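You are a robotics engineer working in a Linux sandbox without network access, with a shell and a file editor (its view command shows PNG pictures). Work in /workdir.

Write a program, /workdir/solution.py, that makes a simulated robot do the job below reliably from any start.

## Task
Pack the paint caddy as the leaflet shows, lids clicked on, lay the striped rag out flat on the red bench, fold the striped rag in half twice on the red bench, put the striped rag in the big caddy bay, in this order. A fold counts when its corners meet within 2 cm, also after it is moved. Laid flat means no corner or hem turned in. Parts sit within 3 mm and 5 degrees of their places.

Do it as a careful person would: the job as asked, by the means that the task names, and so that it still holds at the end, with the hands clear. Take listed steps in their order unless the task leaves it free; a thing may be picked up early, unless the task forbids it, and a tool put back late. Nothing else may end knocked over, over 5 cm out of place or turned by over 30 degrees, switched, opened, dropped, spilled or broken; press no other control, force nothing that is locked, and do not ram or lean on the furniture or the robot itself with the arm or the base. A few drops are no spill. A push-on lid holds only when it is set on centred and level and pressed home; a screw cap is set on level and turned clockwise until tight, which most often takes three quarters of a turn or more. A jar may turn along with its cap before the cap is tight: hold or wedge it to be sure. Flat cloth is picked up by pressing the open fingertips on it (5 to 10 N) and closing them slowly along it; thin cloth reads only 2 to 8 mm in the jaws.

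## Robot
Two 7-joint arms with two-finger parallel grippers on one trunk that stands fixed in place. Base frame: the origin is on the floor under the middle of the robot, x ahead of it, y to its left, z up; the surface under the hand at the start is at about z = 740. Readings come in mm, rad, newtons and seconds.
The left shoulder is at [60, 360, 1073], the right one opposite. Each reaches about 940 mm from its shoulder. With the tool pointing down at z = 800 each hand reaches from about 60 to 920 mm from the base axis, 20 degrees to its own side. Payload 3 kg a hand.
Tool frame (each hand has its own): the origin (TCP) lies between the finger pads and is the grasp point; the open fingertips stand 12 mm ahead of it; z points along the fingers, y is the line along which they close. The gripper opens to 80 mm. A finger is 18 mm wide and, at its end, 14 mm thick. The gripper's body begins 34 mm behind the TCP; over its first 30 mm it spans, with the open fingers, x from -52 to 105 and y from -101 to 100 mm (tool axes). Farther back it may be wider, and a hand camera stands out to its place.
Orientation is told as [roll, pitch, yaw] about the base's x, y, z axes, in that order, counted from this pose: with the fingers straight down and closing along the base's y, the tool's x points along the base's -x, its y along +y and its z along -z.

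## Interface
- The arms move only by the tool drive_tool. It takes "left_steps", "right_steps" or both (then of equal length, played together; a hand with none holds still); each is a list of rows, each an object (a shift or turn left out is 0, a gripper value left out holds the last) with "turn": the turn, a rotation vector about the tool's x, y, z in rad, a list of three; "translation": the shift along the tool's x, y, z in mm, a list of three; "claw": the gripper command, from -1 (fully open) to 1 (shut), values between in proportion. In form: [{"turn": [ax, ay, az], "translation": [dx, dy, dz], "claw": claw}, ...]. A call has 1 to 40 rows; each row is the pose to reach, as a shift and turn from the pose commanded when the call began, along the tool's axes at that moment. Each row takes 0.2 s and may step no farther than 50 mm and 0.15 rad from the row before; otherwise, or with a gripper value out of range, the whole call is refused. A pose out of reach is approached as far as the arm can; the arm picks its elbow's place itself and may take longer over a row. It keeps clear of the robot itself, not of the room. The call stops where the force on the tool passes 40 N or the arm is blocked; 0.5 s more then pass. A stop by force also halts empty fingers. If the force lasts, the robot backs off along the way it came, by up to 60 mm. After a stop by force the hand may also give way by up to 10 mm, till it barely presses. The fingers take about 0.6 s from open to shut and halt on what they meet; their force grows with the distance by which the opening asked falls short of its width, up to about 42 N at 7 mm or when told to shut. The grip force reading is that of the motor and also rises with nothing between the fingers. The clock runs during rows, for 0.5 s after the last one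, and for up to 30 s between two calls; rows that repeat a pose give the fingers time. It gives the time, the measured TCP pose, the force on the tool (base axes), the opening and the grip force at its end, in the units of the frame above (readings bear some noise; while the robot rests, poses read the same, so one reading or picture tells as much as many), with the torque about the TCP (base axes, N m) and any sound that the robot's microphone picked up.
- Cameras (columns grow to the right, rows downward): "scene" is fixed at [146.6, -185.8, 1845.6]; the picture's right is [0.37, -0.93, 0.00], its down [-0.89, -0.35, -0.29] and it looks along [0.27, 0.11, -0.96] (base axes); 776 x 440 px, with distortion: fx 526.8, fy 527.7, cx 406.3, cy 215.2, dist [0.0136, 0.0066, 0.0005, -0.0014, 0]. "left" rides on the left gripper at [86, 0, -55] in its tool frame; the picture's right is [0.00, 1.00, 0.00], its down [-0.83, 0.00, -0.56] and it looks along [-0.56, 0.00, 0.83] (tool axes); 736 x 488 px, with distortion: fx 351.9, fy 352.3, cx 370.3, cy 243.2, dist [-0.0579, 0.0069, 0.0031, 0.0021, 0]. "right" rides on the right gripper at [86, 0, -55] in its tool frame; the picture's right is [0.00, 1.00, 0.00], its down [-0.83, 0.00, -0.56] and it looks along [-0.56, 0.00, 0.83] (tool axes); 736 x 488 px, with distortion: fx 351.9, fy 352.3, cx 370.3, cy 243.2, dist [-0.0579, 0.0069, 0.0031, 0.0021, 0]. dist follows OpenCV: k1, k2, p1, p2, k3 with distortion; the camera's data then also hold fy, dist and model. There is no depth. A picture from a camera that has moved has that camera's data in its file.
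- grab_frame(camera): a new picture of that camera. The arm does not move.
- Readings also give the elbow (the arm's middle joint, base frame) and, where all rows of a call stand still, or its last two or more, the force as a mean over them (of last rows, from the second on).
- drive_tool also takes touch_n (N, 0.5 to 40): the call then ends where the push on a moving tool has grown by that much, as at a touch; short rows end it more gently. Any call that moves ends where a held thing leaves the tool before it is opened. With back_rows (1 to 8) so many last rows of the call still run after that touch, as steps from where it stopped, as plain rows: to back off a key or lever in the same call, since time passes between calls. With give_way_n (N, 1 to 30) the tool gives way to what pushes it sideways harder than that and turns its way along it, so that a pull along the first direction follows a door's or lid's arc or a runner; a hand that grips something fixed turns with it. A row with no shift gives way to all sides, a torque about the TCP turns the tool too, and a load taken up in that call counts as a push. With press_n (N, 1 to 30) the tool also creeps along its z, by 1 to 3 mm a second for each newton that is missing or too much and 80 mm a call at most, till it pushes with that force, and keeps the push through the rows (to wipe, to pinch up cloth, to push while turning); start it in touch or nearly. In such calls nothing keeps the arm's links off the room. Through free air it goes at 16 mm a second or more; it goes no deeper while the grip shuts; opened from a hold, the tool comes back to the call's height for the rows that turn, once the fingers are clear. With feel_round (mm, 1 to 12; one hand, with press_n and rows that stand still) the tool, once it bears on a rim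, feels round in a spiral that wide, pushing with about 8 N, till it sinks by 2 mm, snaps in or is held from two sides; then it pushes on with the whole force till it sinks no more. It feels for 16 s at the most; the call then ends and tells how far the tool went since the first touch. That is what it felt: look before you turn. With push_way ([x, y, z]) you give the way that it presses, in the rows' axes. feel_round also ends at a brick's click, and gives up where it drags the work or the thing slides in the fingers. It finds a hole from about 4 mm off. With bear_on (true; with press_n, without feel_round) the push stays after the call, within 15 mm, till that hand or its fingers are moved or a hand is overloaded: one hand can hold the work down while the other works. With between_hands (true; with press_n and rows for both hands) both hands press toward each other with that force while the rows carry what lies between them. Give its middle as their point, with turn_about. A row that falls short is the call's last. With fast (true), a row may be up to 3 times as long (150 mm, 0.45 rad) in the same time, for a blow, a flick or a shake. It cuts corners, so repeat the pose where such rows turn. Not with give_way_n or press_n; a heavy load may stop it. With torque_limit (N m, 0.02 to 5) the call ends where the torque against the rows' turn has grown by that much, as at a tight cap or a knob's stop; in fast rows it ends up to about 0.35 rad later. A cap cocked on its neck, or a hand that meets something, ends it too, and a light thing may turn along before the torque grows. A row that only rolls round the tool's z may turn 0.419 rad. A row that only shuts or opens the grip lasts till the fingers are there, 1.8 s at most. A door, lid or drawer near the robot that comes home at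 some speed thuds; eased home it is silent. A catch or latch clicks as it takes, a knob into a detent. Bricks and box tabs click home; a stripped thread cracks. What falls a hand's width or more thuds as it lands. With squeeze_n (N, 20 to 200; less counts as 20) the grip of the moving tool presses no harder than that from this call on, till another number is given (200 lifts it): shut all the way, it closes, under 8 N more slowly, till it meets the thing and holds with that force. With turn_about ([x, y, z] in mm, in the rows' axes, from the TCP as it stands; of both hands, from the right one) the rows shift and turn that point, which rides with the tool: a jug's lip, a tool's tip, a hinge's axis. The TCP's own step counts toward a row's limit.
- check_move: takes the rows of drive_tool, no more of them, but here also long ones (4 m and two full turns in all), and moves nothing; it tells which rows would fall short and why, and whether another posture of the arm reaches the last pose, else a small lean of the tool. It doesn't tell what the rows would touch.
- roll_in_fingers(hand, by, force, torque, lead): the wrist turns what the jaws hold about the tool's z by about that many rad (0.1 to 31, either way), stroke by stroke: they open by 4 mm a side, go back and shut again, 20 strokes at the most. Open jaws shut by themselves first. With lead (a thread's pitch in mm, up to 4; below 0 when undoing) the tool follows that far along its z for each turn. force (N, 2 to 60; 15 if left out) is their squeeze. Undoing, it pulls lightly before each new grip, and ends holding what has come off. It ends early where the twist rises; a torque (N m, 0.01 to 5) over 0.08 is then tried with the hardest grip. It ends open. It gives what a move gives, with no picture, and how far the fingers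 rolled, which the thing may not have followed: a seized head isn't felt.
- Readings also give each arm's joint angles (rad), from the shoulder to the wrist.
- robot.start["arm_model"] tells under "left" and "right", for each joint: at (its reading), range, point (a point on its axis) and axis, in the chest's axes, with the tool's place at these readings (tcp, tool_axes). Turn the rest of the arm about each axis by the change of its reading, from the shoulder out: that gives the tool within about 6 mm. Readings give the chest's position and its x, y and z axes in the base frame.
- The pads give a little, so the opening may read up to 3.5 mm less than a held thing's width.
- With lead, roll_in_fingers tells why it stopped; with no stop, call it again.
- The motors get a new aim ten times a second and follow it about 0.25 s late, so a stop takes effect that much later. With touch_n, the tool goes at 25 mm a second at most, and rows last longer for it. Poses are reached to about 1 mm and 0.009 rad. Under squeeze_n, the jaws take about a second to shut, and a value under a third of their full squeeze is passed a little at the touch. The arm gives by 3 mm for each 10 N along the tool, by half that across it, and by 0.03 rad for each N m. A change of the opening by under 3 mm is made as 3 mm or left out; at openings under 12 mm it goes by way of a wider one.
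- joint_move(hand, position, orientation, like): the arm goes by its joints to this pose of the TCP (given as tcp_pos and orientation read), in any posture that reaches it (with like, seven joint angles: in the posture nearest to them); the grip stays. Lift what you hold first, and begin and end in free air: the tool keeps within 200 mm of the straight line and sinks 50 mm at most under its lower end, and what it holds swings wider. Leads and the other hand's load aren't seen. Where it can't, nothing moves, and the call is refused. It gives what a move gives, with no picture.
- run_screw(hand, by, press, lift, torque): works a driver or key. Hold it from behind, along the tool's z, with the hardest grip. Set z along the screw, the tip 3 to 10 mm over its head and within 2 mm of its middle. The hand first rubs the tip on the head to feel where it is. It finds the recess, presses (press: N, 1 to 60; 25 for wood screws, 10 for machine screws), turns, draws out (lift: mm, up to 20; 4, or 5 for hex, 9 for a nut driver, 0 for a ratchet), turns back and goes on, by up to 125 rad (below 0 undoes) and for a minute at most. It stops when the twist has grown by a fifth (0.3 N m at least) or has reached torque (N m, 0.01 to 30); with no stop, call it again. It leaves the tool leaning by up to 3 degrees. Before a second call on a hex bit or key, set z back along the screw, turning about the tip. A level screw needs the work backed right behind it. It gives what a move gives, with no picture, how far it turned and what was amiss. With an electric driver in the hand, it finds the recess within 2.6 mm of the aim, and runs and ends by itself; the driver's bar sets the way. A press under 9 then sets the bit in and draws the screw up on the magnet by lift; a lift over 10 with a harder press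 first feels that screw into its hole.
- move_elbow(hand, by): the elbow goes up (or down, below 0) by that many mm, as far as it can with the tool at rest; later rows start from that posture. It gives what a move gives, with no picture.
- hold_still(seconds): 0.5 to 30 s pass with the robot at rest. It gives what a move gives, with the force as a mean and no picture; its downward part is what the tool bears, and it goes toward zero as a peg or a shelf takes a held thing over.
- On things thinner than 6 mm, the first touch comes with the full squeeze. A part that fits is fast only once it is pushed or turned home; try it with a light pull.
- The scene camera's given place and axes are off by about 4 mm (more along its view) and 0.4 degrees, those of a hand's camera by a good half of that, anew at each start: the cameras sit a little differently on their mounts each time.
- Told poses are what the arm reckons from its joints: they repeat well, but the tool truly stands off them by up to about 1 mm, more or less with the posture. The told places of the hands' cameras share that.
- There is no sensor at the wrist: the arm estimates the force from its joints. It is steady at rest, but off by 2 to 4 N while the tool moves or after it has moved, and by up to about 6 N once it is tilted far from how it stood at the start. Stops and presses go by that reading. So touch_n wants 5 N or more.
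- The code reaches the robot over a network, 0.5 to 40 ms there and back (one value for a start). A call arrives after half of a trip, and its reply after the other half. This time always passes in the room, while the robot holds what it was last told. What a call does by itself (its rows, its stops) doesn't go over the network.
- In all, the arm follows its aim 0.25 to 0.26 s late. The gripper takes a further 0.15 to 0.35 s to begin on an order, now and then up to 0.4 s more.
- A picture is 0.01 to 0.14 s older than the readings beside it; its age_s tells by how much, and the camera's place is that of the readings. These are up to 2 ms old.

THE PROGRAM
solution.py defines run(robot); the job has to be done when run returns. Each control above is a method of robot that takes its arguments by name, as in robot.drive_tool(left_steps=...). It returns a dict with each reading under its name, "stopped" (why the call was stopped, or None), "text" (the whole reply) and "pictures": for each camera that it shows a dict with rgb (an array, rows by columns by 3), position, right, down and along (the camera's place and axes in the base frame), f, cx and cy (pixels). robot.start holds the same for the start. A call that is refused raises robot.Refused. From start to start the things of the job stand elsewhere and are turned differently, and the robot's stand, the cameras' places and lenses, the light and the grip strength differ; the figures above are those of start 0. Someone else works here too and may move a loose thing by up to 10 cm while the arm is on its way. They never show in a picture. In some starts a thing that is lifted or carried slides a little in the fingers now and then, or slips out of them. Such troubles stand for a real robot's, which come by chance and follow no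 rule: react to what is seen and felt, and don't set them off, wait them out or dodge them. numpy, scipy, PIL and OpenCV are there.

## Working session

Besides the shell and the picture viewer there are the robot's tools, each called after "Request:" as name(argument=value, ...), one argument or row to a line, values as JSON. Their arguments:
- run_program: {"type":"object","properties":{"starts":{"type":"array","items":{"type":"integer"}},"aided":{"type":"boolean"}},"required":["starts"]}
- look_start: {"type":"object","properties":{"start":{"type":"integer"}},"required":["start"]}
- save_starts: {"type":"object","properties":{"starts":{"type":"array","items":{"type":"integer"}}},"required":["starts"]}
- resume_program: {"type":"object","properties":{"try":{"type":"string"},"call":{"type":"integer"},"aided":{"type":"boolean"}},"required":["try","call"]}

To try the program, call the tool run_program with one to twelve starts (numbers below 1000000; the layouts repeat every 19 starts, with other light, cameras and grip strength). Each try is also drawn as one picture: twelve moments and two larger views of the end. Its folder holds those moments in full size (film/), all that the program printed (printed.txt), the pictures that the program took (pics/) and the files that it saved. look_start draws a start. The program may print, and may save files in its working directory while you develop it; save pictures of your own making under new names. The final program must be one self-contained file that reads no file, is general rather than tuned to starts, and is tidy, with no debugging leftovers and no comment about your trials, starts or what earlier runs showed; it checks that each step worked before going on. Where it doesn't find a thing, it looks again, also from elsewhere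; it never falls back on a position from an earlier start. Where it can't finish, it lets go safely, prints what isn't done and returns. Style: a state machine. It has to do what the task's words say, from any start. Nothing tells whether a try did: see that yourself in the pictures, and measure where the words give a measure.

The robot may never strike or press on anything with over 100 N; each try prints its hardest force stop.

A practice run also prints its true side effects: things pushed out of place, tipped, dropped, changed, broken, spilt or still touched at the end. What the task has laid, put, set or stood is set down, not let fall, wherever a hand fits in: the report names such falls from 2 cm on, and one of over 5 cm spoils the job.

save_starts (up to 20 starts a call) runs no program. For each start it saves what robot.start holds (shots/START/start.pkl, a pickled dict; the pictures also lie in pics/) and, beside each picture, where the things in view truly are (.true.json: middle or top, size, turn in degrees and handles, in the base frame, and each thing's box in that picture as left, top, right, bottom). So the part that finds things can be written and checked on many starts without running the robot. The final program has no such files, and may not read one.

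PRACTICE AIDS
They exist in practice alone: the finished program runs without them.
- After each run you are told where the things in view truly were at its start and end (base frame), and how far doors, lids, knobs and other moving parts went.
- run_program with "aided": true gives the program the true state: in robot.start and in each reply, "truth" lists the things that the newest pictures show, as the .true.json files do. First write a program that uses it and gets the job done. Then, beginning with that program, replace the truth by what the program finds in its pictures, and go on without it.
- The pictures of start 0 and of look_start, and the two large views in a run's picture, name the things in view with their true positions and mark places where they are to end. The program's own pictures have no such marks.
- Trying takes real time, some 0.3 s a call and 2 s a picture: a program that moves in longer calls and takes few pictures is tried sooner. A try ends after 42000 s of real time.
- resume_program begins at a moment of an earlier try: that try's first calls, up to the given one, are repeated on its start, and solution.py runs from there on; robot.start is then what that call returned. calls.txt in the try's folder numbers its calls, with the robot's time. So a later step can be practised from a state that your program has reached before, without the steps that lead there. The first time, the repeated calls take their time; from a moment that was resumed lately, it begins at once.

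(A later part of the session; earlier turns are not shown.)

```bash
cd /workdir; sed -n 1,400p parts/50_rag.py
```

```text
# ---------------------------------------------------------------- handling the rag
# Work with both hands is planned in a frame that has the left hand on its +y side. A lane is such a frame on
# free bench; a path lists (distance still to go along its x, height of the hands, roll of the hands).

PINCH_Z, CLEAR_Z = BENCH_Z + 19, BENCH_Z + 290
PINCH_FORCE, HEM_OPENING = 8.0, 40.0
TRAIL_PATH = [(550, 1255, 0), (490, 1230, 0), (90, 830, 0), (0, 800, 0)]
SPAN_PATH = [(300, 1020, 0), (280, 990, 0), (80, 800, 0), (0, 765, 0)]
# The cloth keeps a sharp bend, so the hands let a hem go while they still hold it up, rolled in line with it.
HEM_Z, HEM_ROLL = BENCH_Z + 56, 0.6
HEM_EXIT = (-20, HEM_Z + 8, HEM_ROLL)
# Into the bay: (y of the crease in the caddy's frame, height, roll of the hand).
STOW_PATH = [(280, 762, 0.0), (230, 790, -0.25), (175, 815, -0.45), (105, 815, -0.45), (47, 790, -0.25), (-1, 774, -0.3)]
SPREAD_PATH = [(330, BENCH_Z + 305, 0), (285, BENCH_Z + 275, 0), (90, HEM_Z + 20, 0.3), (10, HEM_Z, HEM_ROLL)]
# By the number of folds made: the least and the most that the outline's sides may measure along x and y,
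# and how far it may stay from the corners of its straightened sides.
NEAT_SIZES = np.array([[(420, 283), (446, 306)], [(288, 210), (308, 222.5)], [(138, 205), (166, 232)]])
NEAT_GAPS = (11.0, 9.0, 17.0)
NEAT_MISFIT, MOST_MISFIT, MENDABLE_MISFIT = 17.8, 20.0, 28.0
# For either fold: the fingers' distance from the sides, the hands' tilts to try, the aim's offset,
# and by how much the crease is lifted on the way, which leaves it round.
FOLD_INSETS, FOLD_TILTS = (32.0, 25.0), ((0.02, 0.04), (0.045, 0.06, 0.08))
FOLD_OFFSETS, FOLD_LIFTS = ((6.0, -3.0), (7.5, 2.0)), ((5.0, 5.0), (18.0, 0.0))
FOLD_OPENING, FOLD_HOLD = 46.0, 36.0
# A top corner that stands higher than this is curled. The pinch that takes the curl out lies on its diagonal:
# how far inside the corner the outer finger stands, and from which opening to which the fingers close.
CURLED, MOST_UNCURLS = 14.5, 3
UNCURL_INSET, UNCURL_OPEN, UNCURL_SHUT = 11.0, 36.0, 16.0
# Grips to try on the last crease: the inner finger's distance from it, the opening, the tilt and the least width
# held; each with its share of the way from the crease's middle to its closed end.
EDGE_GRIP, DEEP_GRIP = (18.0, 32.0, 0.11, 3.0), (42.0, 52.0, 0.06, 0.7)
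CREASE_GRIPS = [(EDGE_GRIP, share) for share in (0.0, 0.82, 0.88, 0.79)] + [(DEEP_GRIP, 0.0)] * 2


def first_of(choices):
    return next(filter(None, choices), {})


def pair(gap, lean=0.0):
    """Both hands back to back on a frame's y axis, closing along its x."""
    return {hand: (np.array([0, SIDE[hand] * gap / 2, 0]), attitude(-SIDE[hand] * math.pi / 2, -lean)) for hand in HANDS}


def alone(hand, roll=0.0):
    """One hand at a frame's origin, closing along its y."""
    return {hand: (np.zeros(3), attitude(0.0, 0.0, roll))}


def shifted(poses, frame, shift):
    """Poses of hands, given in a frame and shifted in it, in the base frame."""
    return {hand: (placed(frame, place + shift), turned(UP * frame[2]) @ axes) for hand, (place, axes) in poses.items()}


def leeway(place):
    """How far a hand may lean to gain reach; the higher it is, the farther."""
    return np.interp(place[2] - BENCH_Z, (28, 38, 55, 190, 310, 400), (0.0, 0.2, 0.3, 0.45, 0.55, 0.95))


def eased(hand, place, axes):
    """Above the bench, a hand leans away from its shoulder, or toward it, if it needs to for its reach."""
    hinge = unit(np.cross(place - SHOULDER[hand], UP))
    for _ in range(round(leeway(place) / 0.025)):
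        span = stretch(hand, place, axes)
        lean = np.sign(span - np.clip(span, WRIST_NEAR + 10, WRIST_FAR - 10))
        axes = turned(0.025 * (-1 if wrist_bend(hand, place, axes) < LEAST_BEND - 0.03 else lean) * hinge) @ axes
    return place, axes


def tilted(poses, inward, angle):
    """Poses at an edge of the cloth, rolled so that the outer finger, which has none under it, nears the bench."""
    return {hand: (place, turned(angle * np.cross(at(inward, 0), UP)) @ axes) for hand, (place, axes) in poses.items()}


def widened(grips, gain):
    return {hand: (place + (0, SIDE[hand] * gain / 2, 0), axes) for hand, (place, axes) in grips.items()}


def along(grips, lane, way, path):
    """The stations of hands that follow a path on a lane, this way along its x."""
    return [shifted({hand: (place, turned([0, way * roll, 0]) @ axes) for hand, (place, axes) in grips.items()},
                    lane, (-way * togo, 0, z)) for togo, z, roll in path]


def fold_path(half, lifts, roll=0.0):
    """Over a crease and down at a slant, so that the flap hangs straight; only the last bit draws it taut."""
    slant = [(togo, BENCH_Z + togo - 10 + lift, share * roll)
             for togo, lift, share in zip((half, 0.62 * half, 56), (*lifts, 0), (0, 0, 0.6))]
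    return [(1.5 * half, BENCH_Z + 0.8 * half, 0), *slant, (21, BENCH_Z + 38, roll)]


def last_roll(grips, lane):
    """How far the wrists can roll as the hands end a fold on this lane."""
    for roll in (0.5, 0.4, 0.3, 0.2):
        poses = along(grips, lane, -1, [(-9, BENCH_Z + 46, roll)])[0]
        if all(wrist_bend(hand, *pose) > LEAST_BEND for hand, pose in poses.items()):
            break
    return roll


class Folder:
    """The states that lay the rag out flat, fold it twice and put it in the big bay."""

    def __init__(self, site):
        self.site, self.arms = site, site.arms
        self.spot = self.outline = self.corners = self.yaw = None
        self.tips, self.smoothed, self.facing, self.shunned = [], False, -1, 0
        self.hangs = self.short_hangs = self.misses = self.spreads = self.slides = self.uncurls = 0
        self.folds = self.done = 0

    # -- looking

    def blanked(self, hand, view):
        """A hand's picture without the caddy, the leaflet and the other arm."""
        self.site.hide_caddy(view)
        self.site.hide_leaflet(view)
        place, axes = self.arms.pose(OTHER[hand])
        hull = place + HAND_HULL @ axes.T
        view.hide(hull)
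        view.hide(np.vstack([hull[-4:], hull[-4:] - hull[-4:].mean(axis=0) + self.arms.reading[OTHER[hand] + "_elbow"]]))
        return view

    def see(self, hand, spot, distance):
        """The rag's outline near a spot; where part of it is out of sight, the hand looks again from elsewhere."""
        views = []
        for yaw in (0.0, 0.6, -0.6):
            target = at(spot + 0.2 * distance * heading(yaw), BENCH_Z)
            views.append(self.blanked(hand, self.site.look_at(hand, target, distance, attitude(yaw, 0.5))))
            self.outline = rag_on_bench(self.site, views)
            spot = self.spot = self.outline.middle
            if self.site.busy or not self.outline.cut.any():
                break
        return self.outline

    # -- planning and moving

    def can_pinch(self, poses):
        points = self.site.obstacles()
        return all(in_reach(hand, place, axes, 4) and clearance(place, axes, 46, points) > 2
                   for hand, (place, axes) in poses.items())

    def pinch_pose(self, hand, spot, yaw, leans=(0.0, 0.15, -0.15, 0.3, -0.3, -0.45)):
        """A hand and its pose for a pinch at a spot, with the first of these leans that will do; else nothing.

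        Leans that leave the wrist straight come last, as the arm then presses unsteadily.
        """
        place = at(spot, PINCH_Z + (CADDY_FLOOR - BENCH_Z) * (self.site.ground(spot) == CADDY_FLOOR))
        choices = sorted(({hand: (place, attitude(yaw, -lean))} for lean in leans),
                         key=lambda poses: wrist_bend(hand, *poses[hand]) < 0.13)
        return first_of(filter(self.can_pinch, choices))

    def fold_poses(self, frame, length):
        """Poses for both hands near the ends of an edge that lies on a frame's y axis and faces its x, or None."""
        poses = {}
        for hand in HANDS:
            spot = placed(frame, (FOLD_OPENING / 2 - FOLD_HOLD, SIDE[hand] * (length / 2 - FOLD_INSETS[self.folds])))
            leans = (0.27, 0.35, 0.15, 0.05) if hand == "right" else (0.2, 0.3) if self.folds else (0.2, 0.1, 0.0)
            poses.update(self.pinch_pose(hand, spot, frame[2] - SIDE[hand] * math.pi / 2, leans))
        return poses if len(poses) == 2 else None

    def lane(self, footprint, stations, later, yaws, spots=None):
        """The cost of the best frame, if any, where a footprint lies free and the hands reach; and that frame.

        Room for the stations of later work, the first of the yaws and a place in line with the bay are preferred.
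        """
        site = self.site
        spots = Grid(site.bench, 640, 10.0).xy.reshape(-1, 2) if spots is None else spots
        spots = np.pad(spots[site.room(spots) > 0], ((0, 0), (0, 1)))
        best, least = None, np.inf
        for yaw in yaws:
            turn = np.array([0, 0, yaw])
            covered = spots[:, None, :2] + placed(turn, footprint)
            margins = [site.room(covered).min(axis=1) - 2]
            musts = margins[:]
            for hand, (place, axes) in [pose for poses in stations + later for pose in shifted(poses, turn, 0).items()]:
                span = stretch(hand, spots + place, axes)
                room = site.above_furniture(spots[:, None] + place + HAND_HULL @ axes.T).min(axis=1)
                reach = np.minimum(WRIST_FAR - 4 - span, span - WRIST_NEAR - 15) + 145 * leeway(place)
                bend = 30 + 150 * (wrist_bend(hand, spots + place, axes) - LEAST_BEND)
                musts.append(np.minimum(reach, room - 2))
                margins.append(np.minimum(musts[-1], bend))
            cost = np.exp(-np.maximum(margins + 2 * margins[:1], -200) / 20).sum(axis=0) + 0.6 * abs(yaw - yaws[0])
            cost += abs(within(site.caddy, covered.mean(axis=1))[:, 0]) / 500 + 3 * np.less(margins, 0).sum(axis=0)
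            cost[np.min(musts[:1 + sum(map(len, stations))], axis=0) < 0] = np.inf
            if cost.min(initial=np.inf) < least:
                best, least = np.array([*spots[cost.argmin(), :2], yaw]), cost.min()
        return least, best

    def follow(self, stations, **options):
        return self.arms.travel({hand: [eased(hand, *poses[hand]) for poses in stations]
                                 for hand in stations[0]}, **options)

    def closing_in(self, frame, gap, lean):
        """Stations high over a frame that take the hands from side by side to close together on its y axis."""
        return [shifted(pair(gap + share * (320 - gap), lean), subframe(frame, 0, 0, -share * frame[2]), (0, 0, CLEAR_Z))
                for share in (1.0, 0.75, 0.5, 0.25, 0.0)]

    def approach(self, poses, opening):
        routes = {hand: self.site.way(hand, place + 90 * UP, axes) for hand, (place, axes) in poses.items()}
        self.arms.travel(routes, opening=opening)

    def close_in(self, frame, gap, lean, opening):
        stations = self.closing_in(frame, gap, lean)
        self.arms.travel({hand: self.site.way(hand, *pose) for hand, pose in stations[0].items()}, opening=opening)
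        self.follow(stations[1:])

    def press_on(self, poses, opening, force):
        self.follow([shifted(poses, np.zeros(3), 22 * UP)], opening=opening)
        self.follow([poses], touch_n=10)
        self.arms.jaws(list(poses), [opening] * 3, press_n=force)

    def pinch(self, poses, opening, anchor=(0, 0), check=True):
        """Press the open fingertips on the cloth and close them; a finger on the anchor's side stays where it is."""
        arms = self.arms
        self.press_on(poses, opening, PINCH_FORCE)
        gaps = [opening] * 3 + [*np.linspace(opening, 13, int(opening / 6)), 0, 0, 0, 0]
        lagging = [opening, *gaps[:-4], 6, 6, 6]
        self.site.busy += list(poses)
        arms.play({hand: [(arms.aim[hand][0] + at(anchor, 0) * (opening - lag) / 2, axes, gap)
                          for gap, lag in zip(gaps if any(anchor) else gaps[:-2], lagging)]
                   for hand, (_, axes) in poses.items()}, press_n=PINCH_FORCE)
        if check:
            self.check_hold()

    def holds(self, hand):
        return 0.7 < self.arms.width(hand) < 25

    def check_hold(self):
        for hand in self.site.busy:
            if not self.holds(hand):
                raise Setback(f"the rag is not in the {hand} hand")

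    def grips(self, frame):
        """The poses of the hands that hold the rag, in a frame and without their height."""
        return {hand: (at(within(frame, place), 0), turned(-UP * frame[2]) @ axes)
                for hand, (place, axes) in self.arms.aim.items() if hand in self.site.busy}

    def drape(self, frame, ways, path, size, yaws, rise, later=lambda way: [], span=None):
        """Lift the rag off a frame, turn with it to a free lane, and lay it down along that; gives the lane.

        The lane also suits the stations of later work. With a span, the hands draw the held edge taut first.
        """
        arms, hands = self.arms, self.site.busy
        grips = self.grips(frame)
        slack = span - norm(grips["left"][0] - grips["right"][0]) if span else 0.0
        plans = []
        for rank, way in enumerate(ways):
            footprint = border(size[0] / 2, size[1] / 2, 9) + (way * (20 - size[0] / 2), 0)
            stations = along(widened(grips, slack), np.zeros(3), way, path + ([HEM_EXIT] if span else []))
            cost, lane = self.lane(footprint, stations, later(way), yaws)
            plans.append((cost + 12 * rank, way, lane, footprint))
        _, way, lane, footprint = min(plans, key=lambda plan: plan[0])
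        if lane is None:
            raise Setback("there is no room for the rag on the bench")
        self.spot = placed(lane, footprint.mean(axis=0))
        start = along(grips, lane, way, path)[0]
        before, after = (angles(hands[0], *poses[hands[0]])[0][0] for poses in (arms.aim, start))
        change = subframe(lane, -way * path[0][0], 0) - frame
        change[2] = after - before + wrap(change[2] - after + before)
        self.follow([shifted(grips, frame + share * change, (0, 0, rise + share * (path[0][1] - rise)))
                     for share in np.arange(6) / 6] + [start], speed=180)
        self.check_hold()
        if span:
            grips = widened(grips, self.pull_taut(slack))
        self.follow(along(grips, lane, way, path[1:]), speed=140)
        self.check_hold()
        return lane

    def pull_taut(self, slack):
        """Draw the hands apart till the edge between them is straight; tells by how much."""
        arms = self.arms
        before = arms.aim["left"][0] - arms.aim["right"][0]

        def spread(by, **options):
            return self.follow([{hand: (place + SIDE[hand] * unit(before) * by / 2, axes)
                                 for hand, (place, axes) in arms.aim.items()}], **options)

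        spread(-8)
        stopped = spread(max(slack, 0) + 42, speed=10, touch_n=5)
        if not stopped and abs((arms.force("left") - arms.force("right")) @ unit(before)) < 6:
            raise Setback("the rag's edge does not come taut")
        spread(-6)
        return max(norm(arms.aim["left"][0] - arms.aim["right"][0]) - norm(before), 0.0)

    def let_go(self, opening=40, exits=((0, 0, 90),), keep=()):
        arms, hands = self.arms, [hand for hand in self.site.busy if hand not in keep]
        self.site.busy = list(keep)
        arms.jaws(hands, [opening])
        self.follow([{hand: (arms.aim[hand][0] + step, arms.aim[hand][1]) for hand in hands} for step in exits], speed=90)

    def set_aside(self):
        """Put the rag down on free bench from the one hand that holds it."""
        place = self.arms.aim[self.site.busy[0]][0]
        height = max(place[2], BENCH_Z + 240)
        path = [(60, height, 0), (0, BENCH_Z + 45, 0)]
        self.drape(at(place, 0), [-1], path, (260, 400), (0.0, -0.5, 0.5), height)
        self.let_go(JAW)

    # -- seeing how far the work has come

    def allowance(self):
        """By how much more the corners may miss each other as time runs out."""
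        return max(self.arms.reading["time"] - LENIENT_AFTER, 0) / 400

    def read_rag(self):
        """See how the rag lies, and go on from there."""
        site = self.site
        site.clutter, self.arms.tolerance = np.zeros((0, 3)), 15.0
        if self.spot is None:
            if self.hangs and self.part_in_bay() is not None:
                return State.CHECK_BAY
            views = [self.blanked(hand, view) for hand, view in zip(HANDS, site.overview(self.hangs + 1))]
            self.spot = rag_on_bench(site, views).middle
        self.see("left", self.spot, (470, 340, 290)[self.folds])
        site.retreat()
        neat = bool(self.is_neat())
        if self.folds == 0 and self.has_size() and not self.smoothed:
            return State.SMOOTH_RAG
        if self.folds == 2 and self.outline.area < 0.35 * RAG_LONG * RAG_SHORT and not self.uncurls:
            return State.UNCURL_RAG
        if neat or self.is_mendable(loft=1):
            self.done = self.folds + neat
            return (State.FOLD_ONCE, State.FOLD_TWICE, State.STOW_RAG)[self.folds]
        return self.begin_anew()

    def begin_anew(self):
        """Spread the rag by a long edge if one lies open; else hang it, if it is folded near a loose corner."""
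        if self.site.out_of_time():
            return State.GIVE_UP
        self.tips = sorted(self.outline.tips(), key=lambda tip: norm(tip - self.corners[3]))[:1] if self.folds else []
        self.short_hangs, self.done, self.folds = 2 * (self.folds == 2), 0, 0
        return State.SPREAD_RAG if self.spreads < 4 and self.take_edge() else State.HANG_RAG

    def is_neat(self, loft=1):
        """Whether the outline is the oblong that the folds made so far should give."""
        outline = self.outline
        corners = self.corners = outline.corners(self.yaw if self.folds else None)
        return (self.has_size() and outline.gaps(corners).max() < NEAT_GAPS[self.folds]
                and outline.area > 0.97 * side_lengths(corners).mean(axis=1).prod()
                and (self.folds > 0 or outline.bluntness(corners).max() < 24)
                and (self.folds < 2 or self.misfit(loft) < NEAT_MISFIT + self.allowance()))

    def is_mendable(self, loft):
        """Whether the rag is folded twice, with nothing amiss that a curled top corner could not account for."""
        return self.folds == 2 and self.has_size() and self.misfit(loft) < MENDABLE_MISFIT

    def has_size(self):
        sides, (least, most) = side_lengths(self.corners), NEAT_SIZES[self.folds]
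        return (least < sides.min(axis=1)).all() and (sides.max(axis=1) < most).all()

    def misfit(self, loft):
        """About how far apart the corners of the twice folded rag lie; its crease has loft till it is pressed.

        The stripes tell where the top layer ends; a layer that ends short makes the other half of its sheet stand out.
        """
        corners = self.corners
        (_, length), (crease, width) = side_lengths(corners) - loft * np.array([(4, 4), (6, 1)])
        short, aside, slope = self.outline.top_corner(self.loose_corner())
        along = max(short - 1 - 2 * loft, 8 * (1 - short), 1.5 * abs(length - 146))
        across = max(aside, 1.5 * abs(width - 215), 2 * abs(crease - 217.5), 1.3 * self.outline.gaps(corners)[3])
        return math.hypot(along, across) + max(250 * (-slope - 0.02), 100 * (slope - 0.05), 0)

    def loose_corner(self):
        """The frame at the loose corner of the twice folded rag; its y axis runs along the hems and off the rag."""
        return at(self.corners[3], between(self.corners[0], self.corners[3])[2])

    def corner_height(self, hand):
        """How high the loose corner stands: in a low view along the hems, it hides what lies beyond it."""
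        frame, ground = self.loose_corner(), self.site.ground(self.outline.middle)
        aside = np.clip(self.outline.top_corner(frame)[1] + 4, 6, 15)
        view = self.site.look_at(hand, at(placed(frame, (10, -90)), ground), 165, attitude(frame[2] + math.pi / 2, -0.25))
        upright = placed(frame, [[(x, -aside, ground + z) for x in range(-10, 40)] for z in np.arange(0, 40, 0.5)])
        warmth = tint(view.colours_at(upright), 2)
        blobs, _ = ndimage.label(ndimage.binary_opening(warmth < 0.65 * np.median(warmth[-12:]), np.ones((2, 2))))
        return 0.5 * np.isin(blobs, blobs[0][blobs[0] > 0]).any(axis=1).sum()

    def parting(self, height, loft):
        """The misfit of the corners with the top one standing this high; endless if the outline is not neat."""
        misfit = self.misfit(loft)
        return max(misfit, math.hypot(height - 1, 0.7 * misfit)) if self.is_neat(loft) else math.inf

    def part_in_bay(self):
        """Look into the big bay; gives the middle of what lies in it of the rag, if anything does."""
        site = self.site
        view = site.find_caddy_from_above()
        try:
            self.outline = rag_in_bay(site, view)
        except Setback:
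            return None
        cells = self.outline.grid.xy
        inside = self.outline.mask & (abs(within(site.caddy, cells) - BAY_MIDDLE) < BAY_HALF).all(axis=-1)
        depth = ndimage.distance_transform_edt(inside) * self.outline.grid.cell
        return cells[depth > 0.9 * depth.max()].mean(axis=0) if depth.max() > 20 else None

    # -- laying it flat

    def take_edge(self):
        """Pinch both ends of a long edge that lies open; false if there is none in reach."""
        for right, left, way in sorted(self.outline.hems(), key=lambda hem: self.spreads and hem[2] == self.shunned)[:2]:
```

```bash
cd /workdir; sed -n 400,780p parts/50_rag.py; cat parts/90_main.py
```

```text
        for right, left, way in sorted(self.outline.hems(), key=lambda hem: self.spreads and hem[2] == self.shunned)[:2]:
            yaw, poses = between(right, left)[2], {}
            for hand, tip in (("left", left), ("right", right)):
                spot, square = tip + 20 * self.outline.inward(tip), yaw - SIDE[hand] * math.pi / 2
                poses.update(first_of(self.pinch_pose(hand, spot, square + spin) for spin in (0.0, -0.3, 0.3, -0.6)))
            if len(poses) == 2:
                self.spreads, self.facing, inward = self.spreads + 1, way, -way * heading(yaw)
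                self.approach(poses, 44)
                self.pinch(tilted(poses, inward, 0.02), 44, 0.4 * inward)
                return True
        return False

    def tip_grip(self, tips, depth):
        """A hand and its pose for pinching the rag this far from one of its tips, and the way that tip points."""
        for hand in HANDS:
            for tip in tips:
                outward = bearing(-self.outline.inward(tip))
                place = at(tip - depth * heading(outward), PINCH_Z)
                choices = itertools.product((0.2, LEAST_BEND), (0.0, -0.15, 0.15, -0.3, 0.3), (-1, -3, 1, 3, -2, 2))
                for bend, lean, spin in choices:
                    poses = {hand: (place, attitude(outward + spin * math.pi / 4, lean))}
                    if wrist_bend(hand, *poses[hand]) > bend and self.can_pinch(poses):
                        return hand, poses, outward
        raise Setback("the rag is out of reach")

    def hang_rag(self):
        """Lift the rag and trail it onto the bench: what hangs lowest, and lies last, is a corner.

        A tip is taken with a narrow pinch, and with a wide one after a miss. Where layers cling together,
        so that the rag hangs short, a narrow pinch well inside takes the top one alone.
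        """
        site, arms = self.site, self.arms
        self.hangs, self.spreads = self.hangs + 1, 0
        depth, opening = (85, 40) if self.short_hangs % 3 == 2 else (55, 60) if self.misses % 2 else (19, 40)
        hand, poses, outward = self.tip_grip([*self.tips, *np.roll(self.outline.tips(), -(self.hangs // 3), axis=0)], depth)
        place, axes = poses[hand]
        site.go(hand, place + 100 * UP, axes, opening=opening)
        self.misses += 1
        self.pinch(poses, opening)
        self.misses = 0
        if hand == "right":
            self.set_aside()
            return State.READ_RAG
        facing = np.clip(wrap(bearing(axes[:, 1]) - outward + 0.8) - 0.8, -2.6, 0.9)
        frame = at(place, bearing(axes[:, 1]) - facing)
        tail = {h: (np.array([-450, 0, PINCH_Z]), attitude(-math.pi / 2 * (h == "left"))) for h in HANDS}
        lane = self.drape(frame, [1], TRAIL_PATH, (500, 200), np.radians([90, 75, 105, 60, 120]), BENCH_Z + 170,
                          lambda way: [tail])
        outline = self.see("right", placed(lane, (-370, 0)), 380)
        self.tips = outline.points[[within(lane, outline.points)[:, 0].argmin()]]
        if norm(self.tips[0] - lane[:2]) > 375:
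            self.short_hangs = 0
            return State.SPAN_RAG
        self.short_hangs += 1
        return self.lay_back()

    def lay_back(self):
        """Lower the trailed rag and let it go, to hang it by its other end."""
        self.arms.move("left", at(self.arms.aim["left"][0], BENCH_Z + 40))
        self.let_go(JAW)
        return State.GIVE_UP if self.site.out_of_time() else State.HANG_RAG

    def span_rag(self):
        """Hold the rag by two opposite corners and lay it down: the other two then point away from the hands."""
        arms, outline, tip = self.arms, self.outline, self.tips[0]
        axis = unit(arms.aim["left"][0][:2] - tip)
        stripes = outline.stripes(tip + 50 * axis, 70)
        way = math.copysign(1, wrap(bearing(stripes) - bearing(axis), math.pi))
        inward = outline.inward(tip)
        poses = self.pinch_pose("right", tip + 20 * inward, bearing(inward) + way * 0.7)
        if not poses:
            return self.lay_back()
        self.approach(poses, 40)
        self.pinch(poses, 40)
        frame = between(arms.aim["right"][0], arms.aim["left"][0])
        ends = [shifted(pair(410), np.array([-way * 110, -side * 75, side * way * 0.58]), UP * PINCH_Z) for side in (1, -1)]
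        self.drape(frame, [way], SPAN_PATH, (250, 540), np.radians([0, 12, -12, 24, -24, -36]), BENCH_Z + 200,
                   lambda _: ends)
        self.let_go(60)
        return State.READ_RAG

    def spread_rag(self):
        """Held by the two corners of a long edge, the rag hangs open and can be laid out.

        It is turned over, so that the pinched hem, and a corner that has curled under, come to lie on top.
        Where the bench leaves no room for that, the opposite edge is taken the next time.
        """
        def folding(way):
            middle = np.array([way * (20 - RAG_SHORT / 2), 0, 0])
            return (along(pair(240, 0.1), middle - UP * math.pi / 2, -1, [(200, PINCH_Z, 0)])
                    + along(pair(175, 0.27), middle, -1, [(-155, HEM_Z, 0.4)]))

        frame = between(self.arms.aim["right"][0], self.arms.aim["left"][0])
        lane = self.drape(frame, [-self.facing, self.facing], SPREAD_PATH, (RAG_SHORT + 10, RAG_LONG + 90),
                          np.radians([0, 6, -6, 14, 22, 30]), BENCH_Z + 220, folding, RAG_LONG - 34)
        outward, poses = unit(lane[:2] - self.spot), {}
        if self.facing * outward @ heading(lane[2]) > 0:
            self.shunned = self.facing
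        for hand in HANDS:
            spot = self.arms.aim[hand][0][:2] - 21 * outward - 12 * SIDE[hand] * heading(lane[2] + math.pi / 2)
            poses.update(self.pinch_pose(hand, spot, lane[2] - SIDE[hand] * math.pi / 2))
        self.smoothed, self.slides = False, 0
        self.let_hem_go(outward)
        if len(poses) == 2:
            self.iron_hem(shifted(poses, np.zeros(3), at(-34 * outward, 0)), at(outward, 0))
        self.site.retreat()
        return State.READ_RAG

    def let_hem_go(self, way):
        """Open the fingers and draw them from under the hem in this direction, so that it sinks."""
        poses = {hand: self.arms.aim[hand] for hand in self.site.busy}
        self.site.busy = []
        self.arms.jaws(list(poses), [HEM_OPENING])
        self.follow([shifted(tilted(poses, -way, roll), np.zeros(3), at(onward * way, rise))
                     for onward, rise, roll in ((30, 8, 0.0), (36, 60, -0.3))], speed=70)

    def smooth_rag(self):
        """Stroke outward over each corner with the shut fingertips just above the cloth, and press it down."""
        arms, self.smoothed = self.arms, True
        for corner, outward in zip(self.corners, pointing(self.corners)):
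            choices = (self.pinch_pose(hand, corner - 16 * outward, yaw) for hand in HANDS for yaw in (0.0, -0.8, 0.8))
            for hand, (place, axes) in first_of(choices).items():
                place = place + UP * (BENCH_Z + 7.5 - lowest_of_hand(place, axes, 0))
                start = place - at(75 * outward, 0)
                self.site.go(hand, start + 45 * UP, axes, opening=0)
                arms.travel({hand: [(start, axes), (place, axes)]}, speed=90)
                arms.move(hand, place - 7 * UP, touch_n=6)
                arms.move(hand, place + 45 * UP)
        return State.READ_RAG

    # -- folding it and putting it away

    def find_again(self, frame, guess, reach):
        """Where the hands' cameras now show the end of the rag that lay on a frame's y axis."""
        views, pattern = [self.site.look(hand) for hand in HANDS], self.outline.pattern(frame, 60)
        for reach, step, cell in ((reach, 2.0, 3.0), (5, 0.4, 1.0)):
            guess, score = match_pattern(views, pattern, BENCH_Z + 3, guess, reach,
                                         guess[2] + np.radians(step * np.arange(-4, 5)), cell)
        if score < 0.35:
            raise Setback("the rag is not where it had been seen")
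        return guess

    def halving_lane(self, target, grips):
        """How far the rag is best drawn along in the first fold, for the sake of both folds; gives its trailing end."""
        middle = np.array([RAG_LONG / 4, 0, math.pi / 2])
        stations = (along(grips, np.zeros(3), -1, [(5, BENCH_Z + 40, 0.5)])
                    + along(pair(165, 0.27), middle, -1, [(130, PINCH_Z, 0), (-150, HEM_Z, 0.4)]))
        _, lane = self.lane(placed(middle, border(RAG_SHORT / 2, RAG_LONG / 4, 9)), [], stations, target[2:],
                            placed(target, patch(0, 380, 0, 0, 39, 1)))
        return target if lane is None else lane

    def left_behind(self, source):
        """Whether a layer still lies where the loose corners of the lifted edge were."""
        spots = placed(at(self.corners[2], source[2]), [[at(xy, BENCH_Z + 2) for xy in patch(-18, -8, -70, -15, 4, 10)]])
        return (tint(self.site.look("left").colours_at(spots), 1) < 0.55 * tint(BENCH_COLOUR, 1)).mean() > 0.3

    def take_layers(self, poses, source):
        """Pinch an edge and raise it a little; where a layer slips or bunches, try again with more tilt."""
        inward = -heading(source[2])
        for tilt in FOLD_TILTS[self.folds]:
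            self.pinch(tilted(poses, inward, tilt), FOLD_OPENING, inward, check=False)
            grips, low = self.grips(subframe(source, 3 - FOLD_HOLD, 0)), dict(self.arms.aim)
            self.follow([shifted(low, np.zeros(3), at(20 * inward, 40))], speed=90)
            bunched = self.arms.width("left") > 8 and tilt < FOLD_TILTS[self.folds][-1]
            if all(map(self.holds, HANDS)) and not (self.folds and (bunched or self.left_behind(source))):
                return grips
            self.follow([shifted(low, np.zeros(3), 5 * UP)], speed=90)
            self.site.busy = []
        raise Setback("the rag's edge is not in both hands")

    def fold_over(self):
        """Take an end of the rag by its corners and lay it on the opposite end."""
        corners, folds = self.corners, self.folds
        source, target = between(corners[1], corners[2]), between(corners[0], corners[3])
        poses = self.fold_poses(source, norm(corners[2] - corners[1]))
        if poses is None:
            return State.DRAW_RAG if self.slides < 2 else self.begin_anew()
        gap, half = norm(poses["left"][0] - poses["right"][0]), norm((source - target)[:2]) / 2
        self.close_in(source, gap, 0.25, FOLD_OPENING)
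        grips, path = self.take_layers(poses, source), fold_path(half, FOLD_LIFTS[folds])
        lane = target if folds else self.halving_lane(target, grips)
        self.follow(along(grips, target, -1, path[:1]) + along(grips, lane, -1, path[:3]), speed=120)
        self.check_hold()
        lane = self.find_again(target, lane, 45)
        aside = folds * (norm(corners[3] - corners[0]) - norm(corners[2] - corners[1])) / 2
        goal = subframe(lane, FOLD_OFFSETS[folds][0], FOLD_OFFSETS[folds][1] + aside)
        self.follow(along(grips, goal, -1, fold_path(half, FOLD_LIFTS[folds], last_roll(grips, goal))[3:]), speed=90)
        self.check_hold()
        self.let_hem_go(-heading(lane[2]))
        self.folds, self.yaw = folds + 1, lane[2] if folds else handy(lane[2] + math.pi / 2)
        room = self.site.beside_caddy(placed(lane, patch(half, half, -RAG_SHORT / 2, RAG_SHORT / 2, 1, 5))).min()
        onward = 0.0 if folds else max(102 - room, 0.0)
        poses = along(widened(grips, 2 * (FOLD_INSETS[folds] - 19)), lane, -1, [(84, PINCH_Z + 3 * self.folds, 0)])[0]
        self.iron_hem(poses, at(-heading(lane[2]), 0), onward)
        self.spot, self.slides, self.uncurls = placed(lane, (half / 2 - onward, 0)), 0, 0
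        self.follow(self.closing_in(subframe(lane, 130, 0), gap, 0.25)[::-1])
        self.site.retreat()
        return State.READ_RAG

    def iron_hem(self, poses, outward, onward=0.0):
        """Smooth both corners of a hem that has just been laid down, and draw them on.

        The fingertips press on the cloth and spread: the inner one stays and holds it, the outer one strokes it.
        """
        arms = self.arms
        self.follow([shifted(poses, np.zeros(3), 55 * UP)], opening=12)
        for hand, (place, axes) in poses.items():
            poses.update(tilted({hand: (place, axes)}, outward, 0.012 - axes[2, 1] * np.sign(axes[:, 1] @ outward)))
        self.press_on(poses, 12, 6)
        gaps = [12, 12, *np.linspace(12, JAW, 10), JAW, JAW]
        arms.play({hand: [(arms.aim[hand][0] + outward * (lag - 12) / 2, axes, gap) for gap, lag in zip(gaps, [12, *gaps])]
                   for hand, (_, axes) in poses.items()}, press_n=6)
        if onward:
            self.follow([shifted(arms.aim, np.zeros(3), onward * outward)], speed=60, press_n=5)
        self.follow([shifted(arms.aim, np.zeros(3), 75 * UP)], speed=120)

    def dab(self, hand, place):
        """Press the shut fingertips on the cloth below a place, and rise again."""
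        arms = self.arms
        arms.move(hand, place + 45 * UP, opening=0)
        arms.move(hand, place, speed=60)
        arms.jaws([hand], [0] * 3, press_n=5)
        arms.move(hand, place + 60 * UP, speed=90)

    def uncurl_rag(self):
        """The top corner stays curled from the fold; a slight ridge, raised beside it and pressed flat, turns it down."""
        arms, frame = self.arms, self.loose_corner()
        stowed = self.site.ground(self.outline.middle) == CADDY_FLOOR
        hand = "right" if stowed else "left"
        self.uncurls += 1
        short, aside, _ = self.outline.top_corner(frame)
        foot = placed(frame, np.clip((short, -aside), (0, -12), (14, 0)) + (UNCURL_INSET, -UNCURL_INSET))
        inward = heading(frame[2] - math.pi / 4)
        yaw = wrap(frame[2] + math.pi / 4 + 0.5, math.pi) - 0.5
        poses = first_of(self.pinch_pose(hand, foot + UNCURL_OPEN / 2 * inward, yaw + turn, (0.1, 0.0, 0.2, -0.1, 0.3))
                         for turn in (0.0, math.pi))
        if poses:
            place, axes = tilted(poses, inward, 0.01)[hand]
            self.site.go(hand, place + 70 * UP, axes, opening=UNCURL_OPEN)
            self.press_on({hand: (place + 3 * UP, axes)}, UNCURL_OPEN, PINCH_FORCE)
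            gaps = [UNCURL_OPEN] * 3 + [*np.linspace(UNCURL_OPEN, UNCURL_SHUT, 5)] + [UNCURL_SHUT] * 3
            arms.play({hand: [(arms.aim[hand][0] + at(inward, 0) * (UNCURL_OPEN - lag) / 2, axes, gap)
                              for gap, lag in zip(gaps, [UNCURL_OPEN, *gaps])]}, press_n=PINCH_FORCE)
            arms.move(hand, arms.aim[hand][0] + 50 * UP, speed=60)
            self.dab(hand, place + at(inward, 2))
        return State.CHECK_BAY if stowed else State.READ_RAG

    def slide(self, hand, ground, start, goal):
        """Press the spread fingertips on the rag and slide it from one frame to another."""
        arms = self.arms
        place, axes = shifted(alone(hand), start, UP * (ground + 18))[hand]
        self.site.go(hand, place + 45 * UP, axes, opening=JAW)
        self.slides += 1
        arms.move(hand, place, touch_n=10)
        arms.jaws([hand], [JAW] * 3, press_n=7)
        low = arms.aim[hand][0][2]
        self.follow([shifted(alone(hand), start + share * (goal - start), UP * low) for share in (0.5, 1.0)],
                    speed=60, spin=0.5, press_n=7)
        arms.move(hand, arms.aim[hand][0] + 70 * UP, speed=90)

    def draw_rag(self):
        """Draw the rag by the end that stays down in the next fold, so that the hands can get at the other."""
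        target = between(self.corners[0], self.corners[3])
        distance = np.clip(self.site.room(self.corners[[0, 3]]).min() - 2, 10, 35)
        self.slide("left", BENCH_Z, subframe(target, 40, 0), subframe(target, 40 - distance, 0))
        return State.READ_RAG

    def turn_rag(self):
        """Slide the folded rag round till its crease faces the big bay."""
        goal = subframe(self.site.caddy, 0, STOW_PATH[0][0] + 99, -math.pi / 2)
        self.slide("left", BENCH_Z, subframe(between(*self.corners[1:3]), -RAG_SHORT / 4 - 3, 0), goal)
        self.spot, self.yaw = goal[:2], goal[2]
        return State.READ_RAG

    def take_crease(self, frame, length):
        """Pinch the crease on a frame's x axis and raise it; tells where, and how far it reaches beyond the fingers.

        In the middle, a flat crease may slip under the outer finger; near its closed end it is rounder.
        """
        arms, inward = self.arms, heading(frame[2] + math.pi / 2)
        for (hold, opening, tilt, least), share in CREASE_GRIPS:
            poses = shifted(alone("right"), frame, (-share * length / 2, hold - opening / 2, PINCH_Z + 3))
            self.approach(poses, opening)
            self.pinch(tilted(poses, inward, tilt), opening, inward, check=False)
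            low = arms.aim["right"][0]
            with contextlib.suppress(Setback):
                arms.move("right", at(low, STOW_PATH[0][1] + 4), speed=60)
                if arms.width("right") > least:
                    return -share * length / 2, hold / 2
                arms.move("right", low + 3 * UP, speed=60)
            self.let_go(20, [30 * UP])
        raise Setback("the rag's crease is not in the hand")

    def stow_rag(self):
        """Draw the folded rag by its crease over the caddy's side, so that its layers never hang free."""
        site, arms = self.site, self.arms
        frame = subframe(between(self.corners[1], self.corners[2]), 0, 0, math.pi / 2)
        if abs(wrap(frame[2] - site.caddy[2])) > 0.15 or abs(within(site.caddy, frame[:2])[0]) > 25:
            return State.TURN_RAG if self.slides < 4 else self.begin_anew()
        height = self.corner_height("left")
        if height > CURLED and self.uncurls < MOST_UNCURLS:
            return State.UNCURL_RAG
        if self.parting(height, loft=1) > MOST_MISFIT + self.allowance():
            site.retreat()
            return self.begin_anew()
        site.find_caddy_from_above()
        aside, beyond = self.take_crease(frame, norm(self.corners[2] - self.corners[1]))
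        start = within(site.caddy, arms.aim["right"][0])[1] - beyond
        self.follow([shifted(alone("right", roll), site.caddy, (aside * np.interp(y, (47, 230), (0.75, 1)), y + beyond, z))
                     for y, z, roll in STOW_PATH if y < start - 20], speed=70)
        self.check_hold()
        onward, laid = at(heading(site.caddy[2] - math.pi / 2), 0), arms.aim["right"][0]
        arms.move("right", laid + 4 * onward - 9 * UP, touch_n=8)
        self.slides = self.uncurls = 0
        self.let_go(20, [3 * onward + 15 * UP, 10 * onward + 50 * UP])
        self.dab("right", at(laid - beyond * onward, CADDY_FLOOR + 21))
        return State.CHECK_BAY

    def centre_rag(self):
        """Slide the folded rag off the bay's walls."""
        caddy, corners = self.site.caddy, self.corners
        start = between(corners[1:3].mean(axis=0), corners[[0, 3]].mean(axis=0))
        self.slide("right", CADDY_FLOOR, subframe(start, 0, 8), subframe(caddy, BAY_MIDDLE[0], BAY_MIDDLE[1] + 8))
        return State.CHECK_BAY

    def check_bay(self):
        """The rag has to lie within the bay, folded as it was; else it is taken out to be done again."""
        site = self.site
        middle, self.yaw = self.part_in_bay(), site.caddy[2] - math.pi / 2
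        if middle is None:
            raise Setback("the rag is not in the big bay")
        if self.folds == 2:
            self.corners = self.outline.corners(self.yaw)
            room = (BAY_HALF - abs(within(site.caddy, self.outline.points) - BAY_MIDDLE)).min()
            if -85 < room < 4 and self.slides < 3:
                return State.CENTRE_RAG
            parting = math.inf
            if self.is_mendable(loft=0) and room > -6:
                height = self.corner_height("right")
                if height > CURLED and self.uncurls < MOST_UNCURLS:
                    return State.UNCURL_RAG
                parting = self.parting(height, loft=0)
                site.retreat()
            if parting < MOST_MISFIT:
                return State.DONE
            if parting < MOST_MISFIT + self.allowance() or site.out_of_time():
                self.done = 2
                return State.GIVE_UP
        self.done = self.folds = 0
        spot = BAY_MIDDLE + np.clip(within(site.caddy, middle) - BAY_MIDDLE, (-90, 0), (90, 40))
        poses = shifted(alone("right"), site.caddy, at(spot, CADDY_FLOOR + 22))
        self.approach(poses, 60)
        self.pinch(poses, 60)
        self.arms.move("right", self.arms.aim["right"][0] + 300 * UP, speed=120)
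        self.set_aside()
        return State.READ_RAG

    def recover(self):
        """After a setback: put the rag down if it is still held, rise clear and look for it anew."""
        site, arms = self.site, self.arms
        keep = [hand for hand in site.busy if self.holds(hand) and arms.place(hand)[2] > BENCH_Z + 70][:1]
        free, site.busy = [hand for hand in site.busy if hand not in keep], keep
        if free:
            arms.jaws(free, [HEM_OPENING])
        site.retreat()
        for hand in keep:
            try:
                site.go(OTHER[hand], *PARKING[OTHER[hand]])
                self.set_aside()
            except Setback:
                arms.move(hand, at(arms.aim[hand][0], BENCH_Z + 45), touch_n=6)
                self.let_go()
            site.retreat()
        self.spot = None
        return State.READ_RAG


# ---------------------------------------------------------------- the job

RAG_STEPS = ("laid out flat", "folded once", "folded twice, corner on corner", "neatly in the big bay")
MOST_SETBACKS, MOST_STEPS = 100, 1500
# What a picture that shows nothing useful may raise when it is measured.
UNREADABLE = (ValueError, IndexError, cv2.error)


def run_states(site, steps, state):
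    """Go from state to state till one is reached that is not among these steps."""
    setbacks = 0
    for _ in range(MOST_STEPS):
        if state not in steps:
            return state
        print(f"{site.arms.reading['time']:5.0f} s: {state.name}")
        try:
            state = steps[state]()
        except (Setback, site.robot.Refused, *UNREADABLE) as trouble:
            print(f"Setback: {trouble}")
            setbacks += 1
            state = State.GIVE_UP if setbacks >= MOST_SETBACKS or site.out_of_time() else State.RECOVER
    return State.GIVE_UP


def give_up(robot, packer, folder):
    """Put down what is held, take the hands away and tell what is left undone."""
    for step in (packer.let_go, folder.recover):
        try:
            step()
        except (Setback, robot.Refused) as trouble:
            print(f"Setback while letting go: {trouble}")
    undone = [f"the {title(name)} is not in its place" for name in PARTS if name not in packer.site.packed]
    undone += [f"the rag is not {step}" for step in RAG_STEPS[folder.done:]]
    print("Not done: " + "; ".join(undone) + ".")


def run(robot):
    site = Workplace(robot)
    packer, folder = Packer(site), Folder(site)
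    packing = {State.SURVEY: packer.survey, State.CHOOSE: packer.choose, State.SEARCH: packer.search,
               State.NUDGE: packer.nudge, State.PICK: packer.pick, State.SET_DOWN: packer.set_down,
               State.SEAT_POT: packer.seat_pot, State.FIT_LID: packer.fit_lid, State.LAY_BRUSH: packer.lay_brush,
               State.TRIM_BRUSH: packer.trim_brush, State.CHECK_CADDY: packer.check_caddy,
               State.RECOVER: packer.recover}
    folding = {State.READ_RAG: folder.read_rag, State.HANG_RAG: folder.hang_rag, State.SPAN_RAG: folder.span_rag,
               State.SPREAD_RAG: folder.spread_rag, State.SMOOTH_RAG: folder.smooth_rag, State.DRAW_RAG: folder.draw_rag,
               State.FOLD_ONCE: folder.fold_over, State.FOLD_TWICE: folder.fold_over,
               State.UNCURL_RAG: folder.uncurl_rag, State.TURN_RAG: folder.turn_rag, State.STOW_RAG: folder.stow_rag,
               State.CENTRE_RAG: folder.centre_rag, State.CHECK_BAY: folder.check_bay, State.RECOVER: folder.recover}
    state = run_states(site, packing, State.SURVEY)
    state = run_states(site, folding, state)
    if state is State.DONE:
        print("Done: the caddy is packed, and the rag lies folded in its big bay.")
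    else:
        give_up(robot, packer, folder)
```

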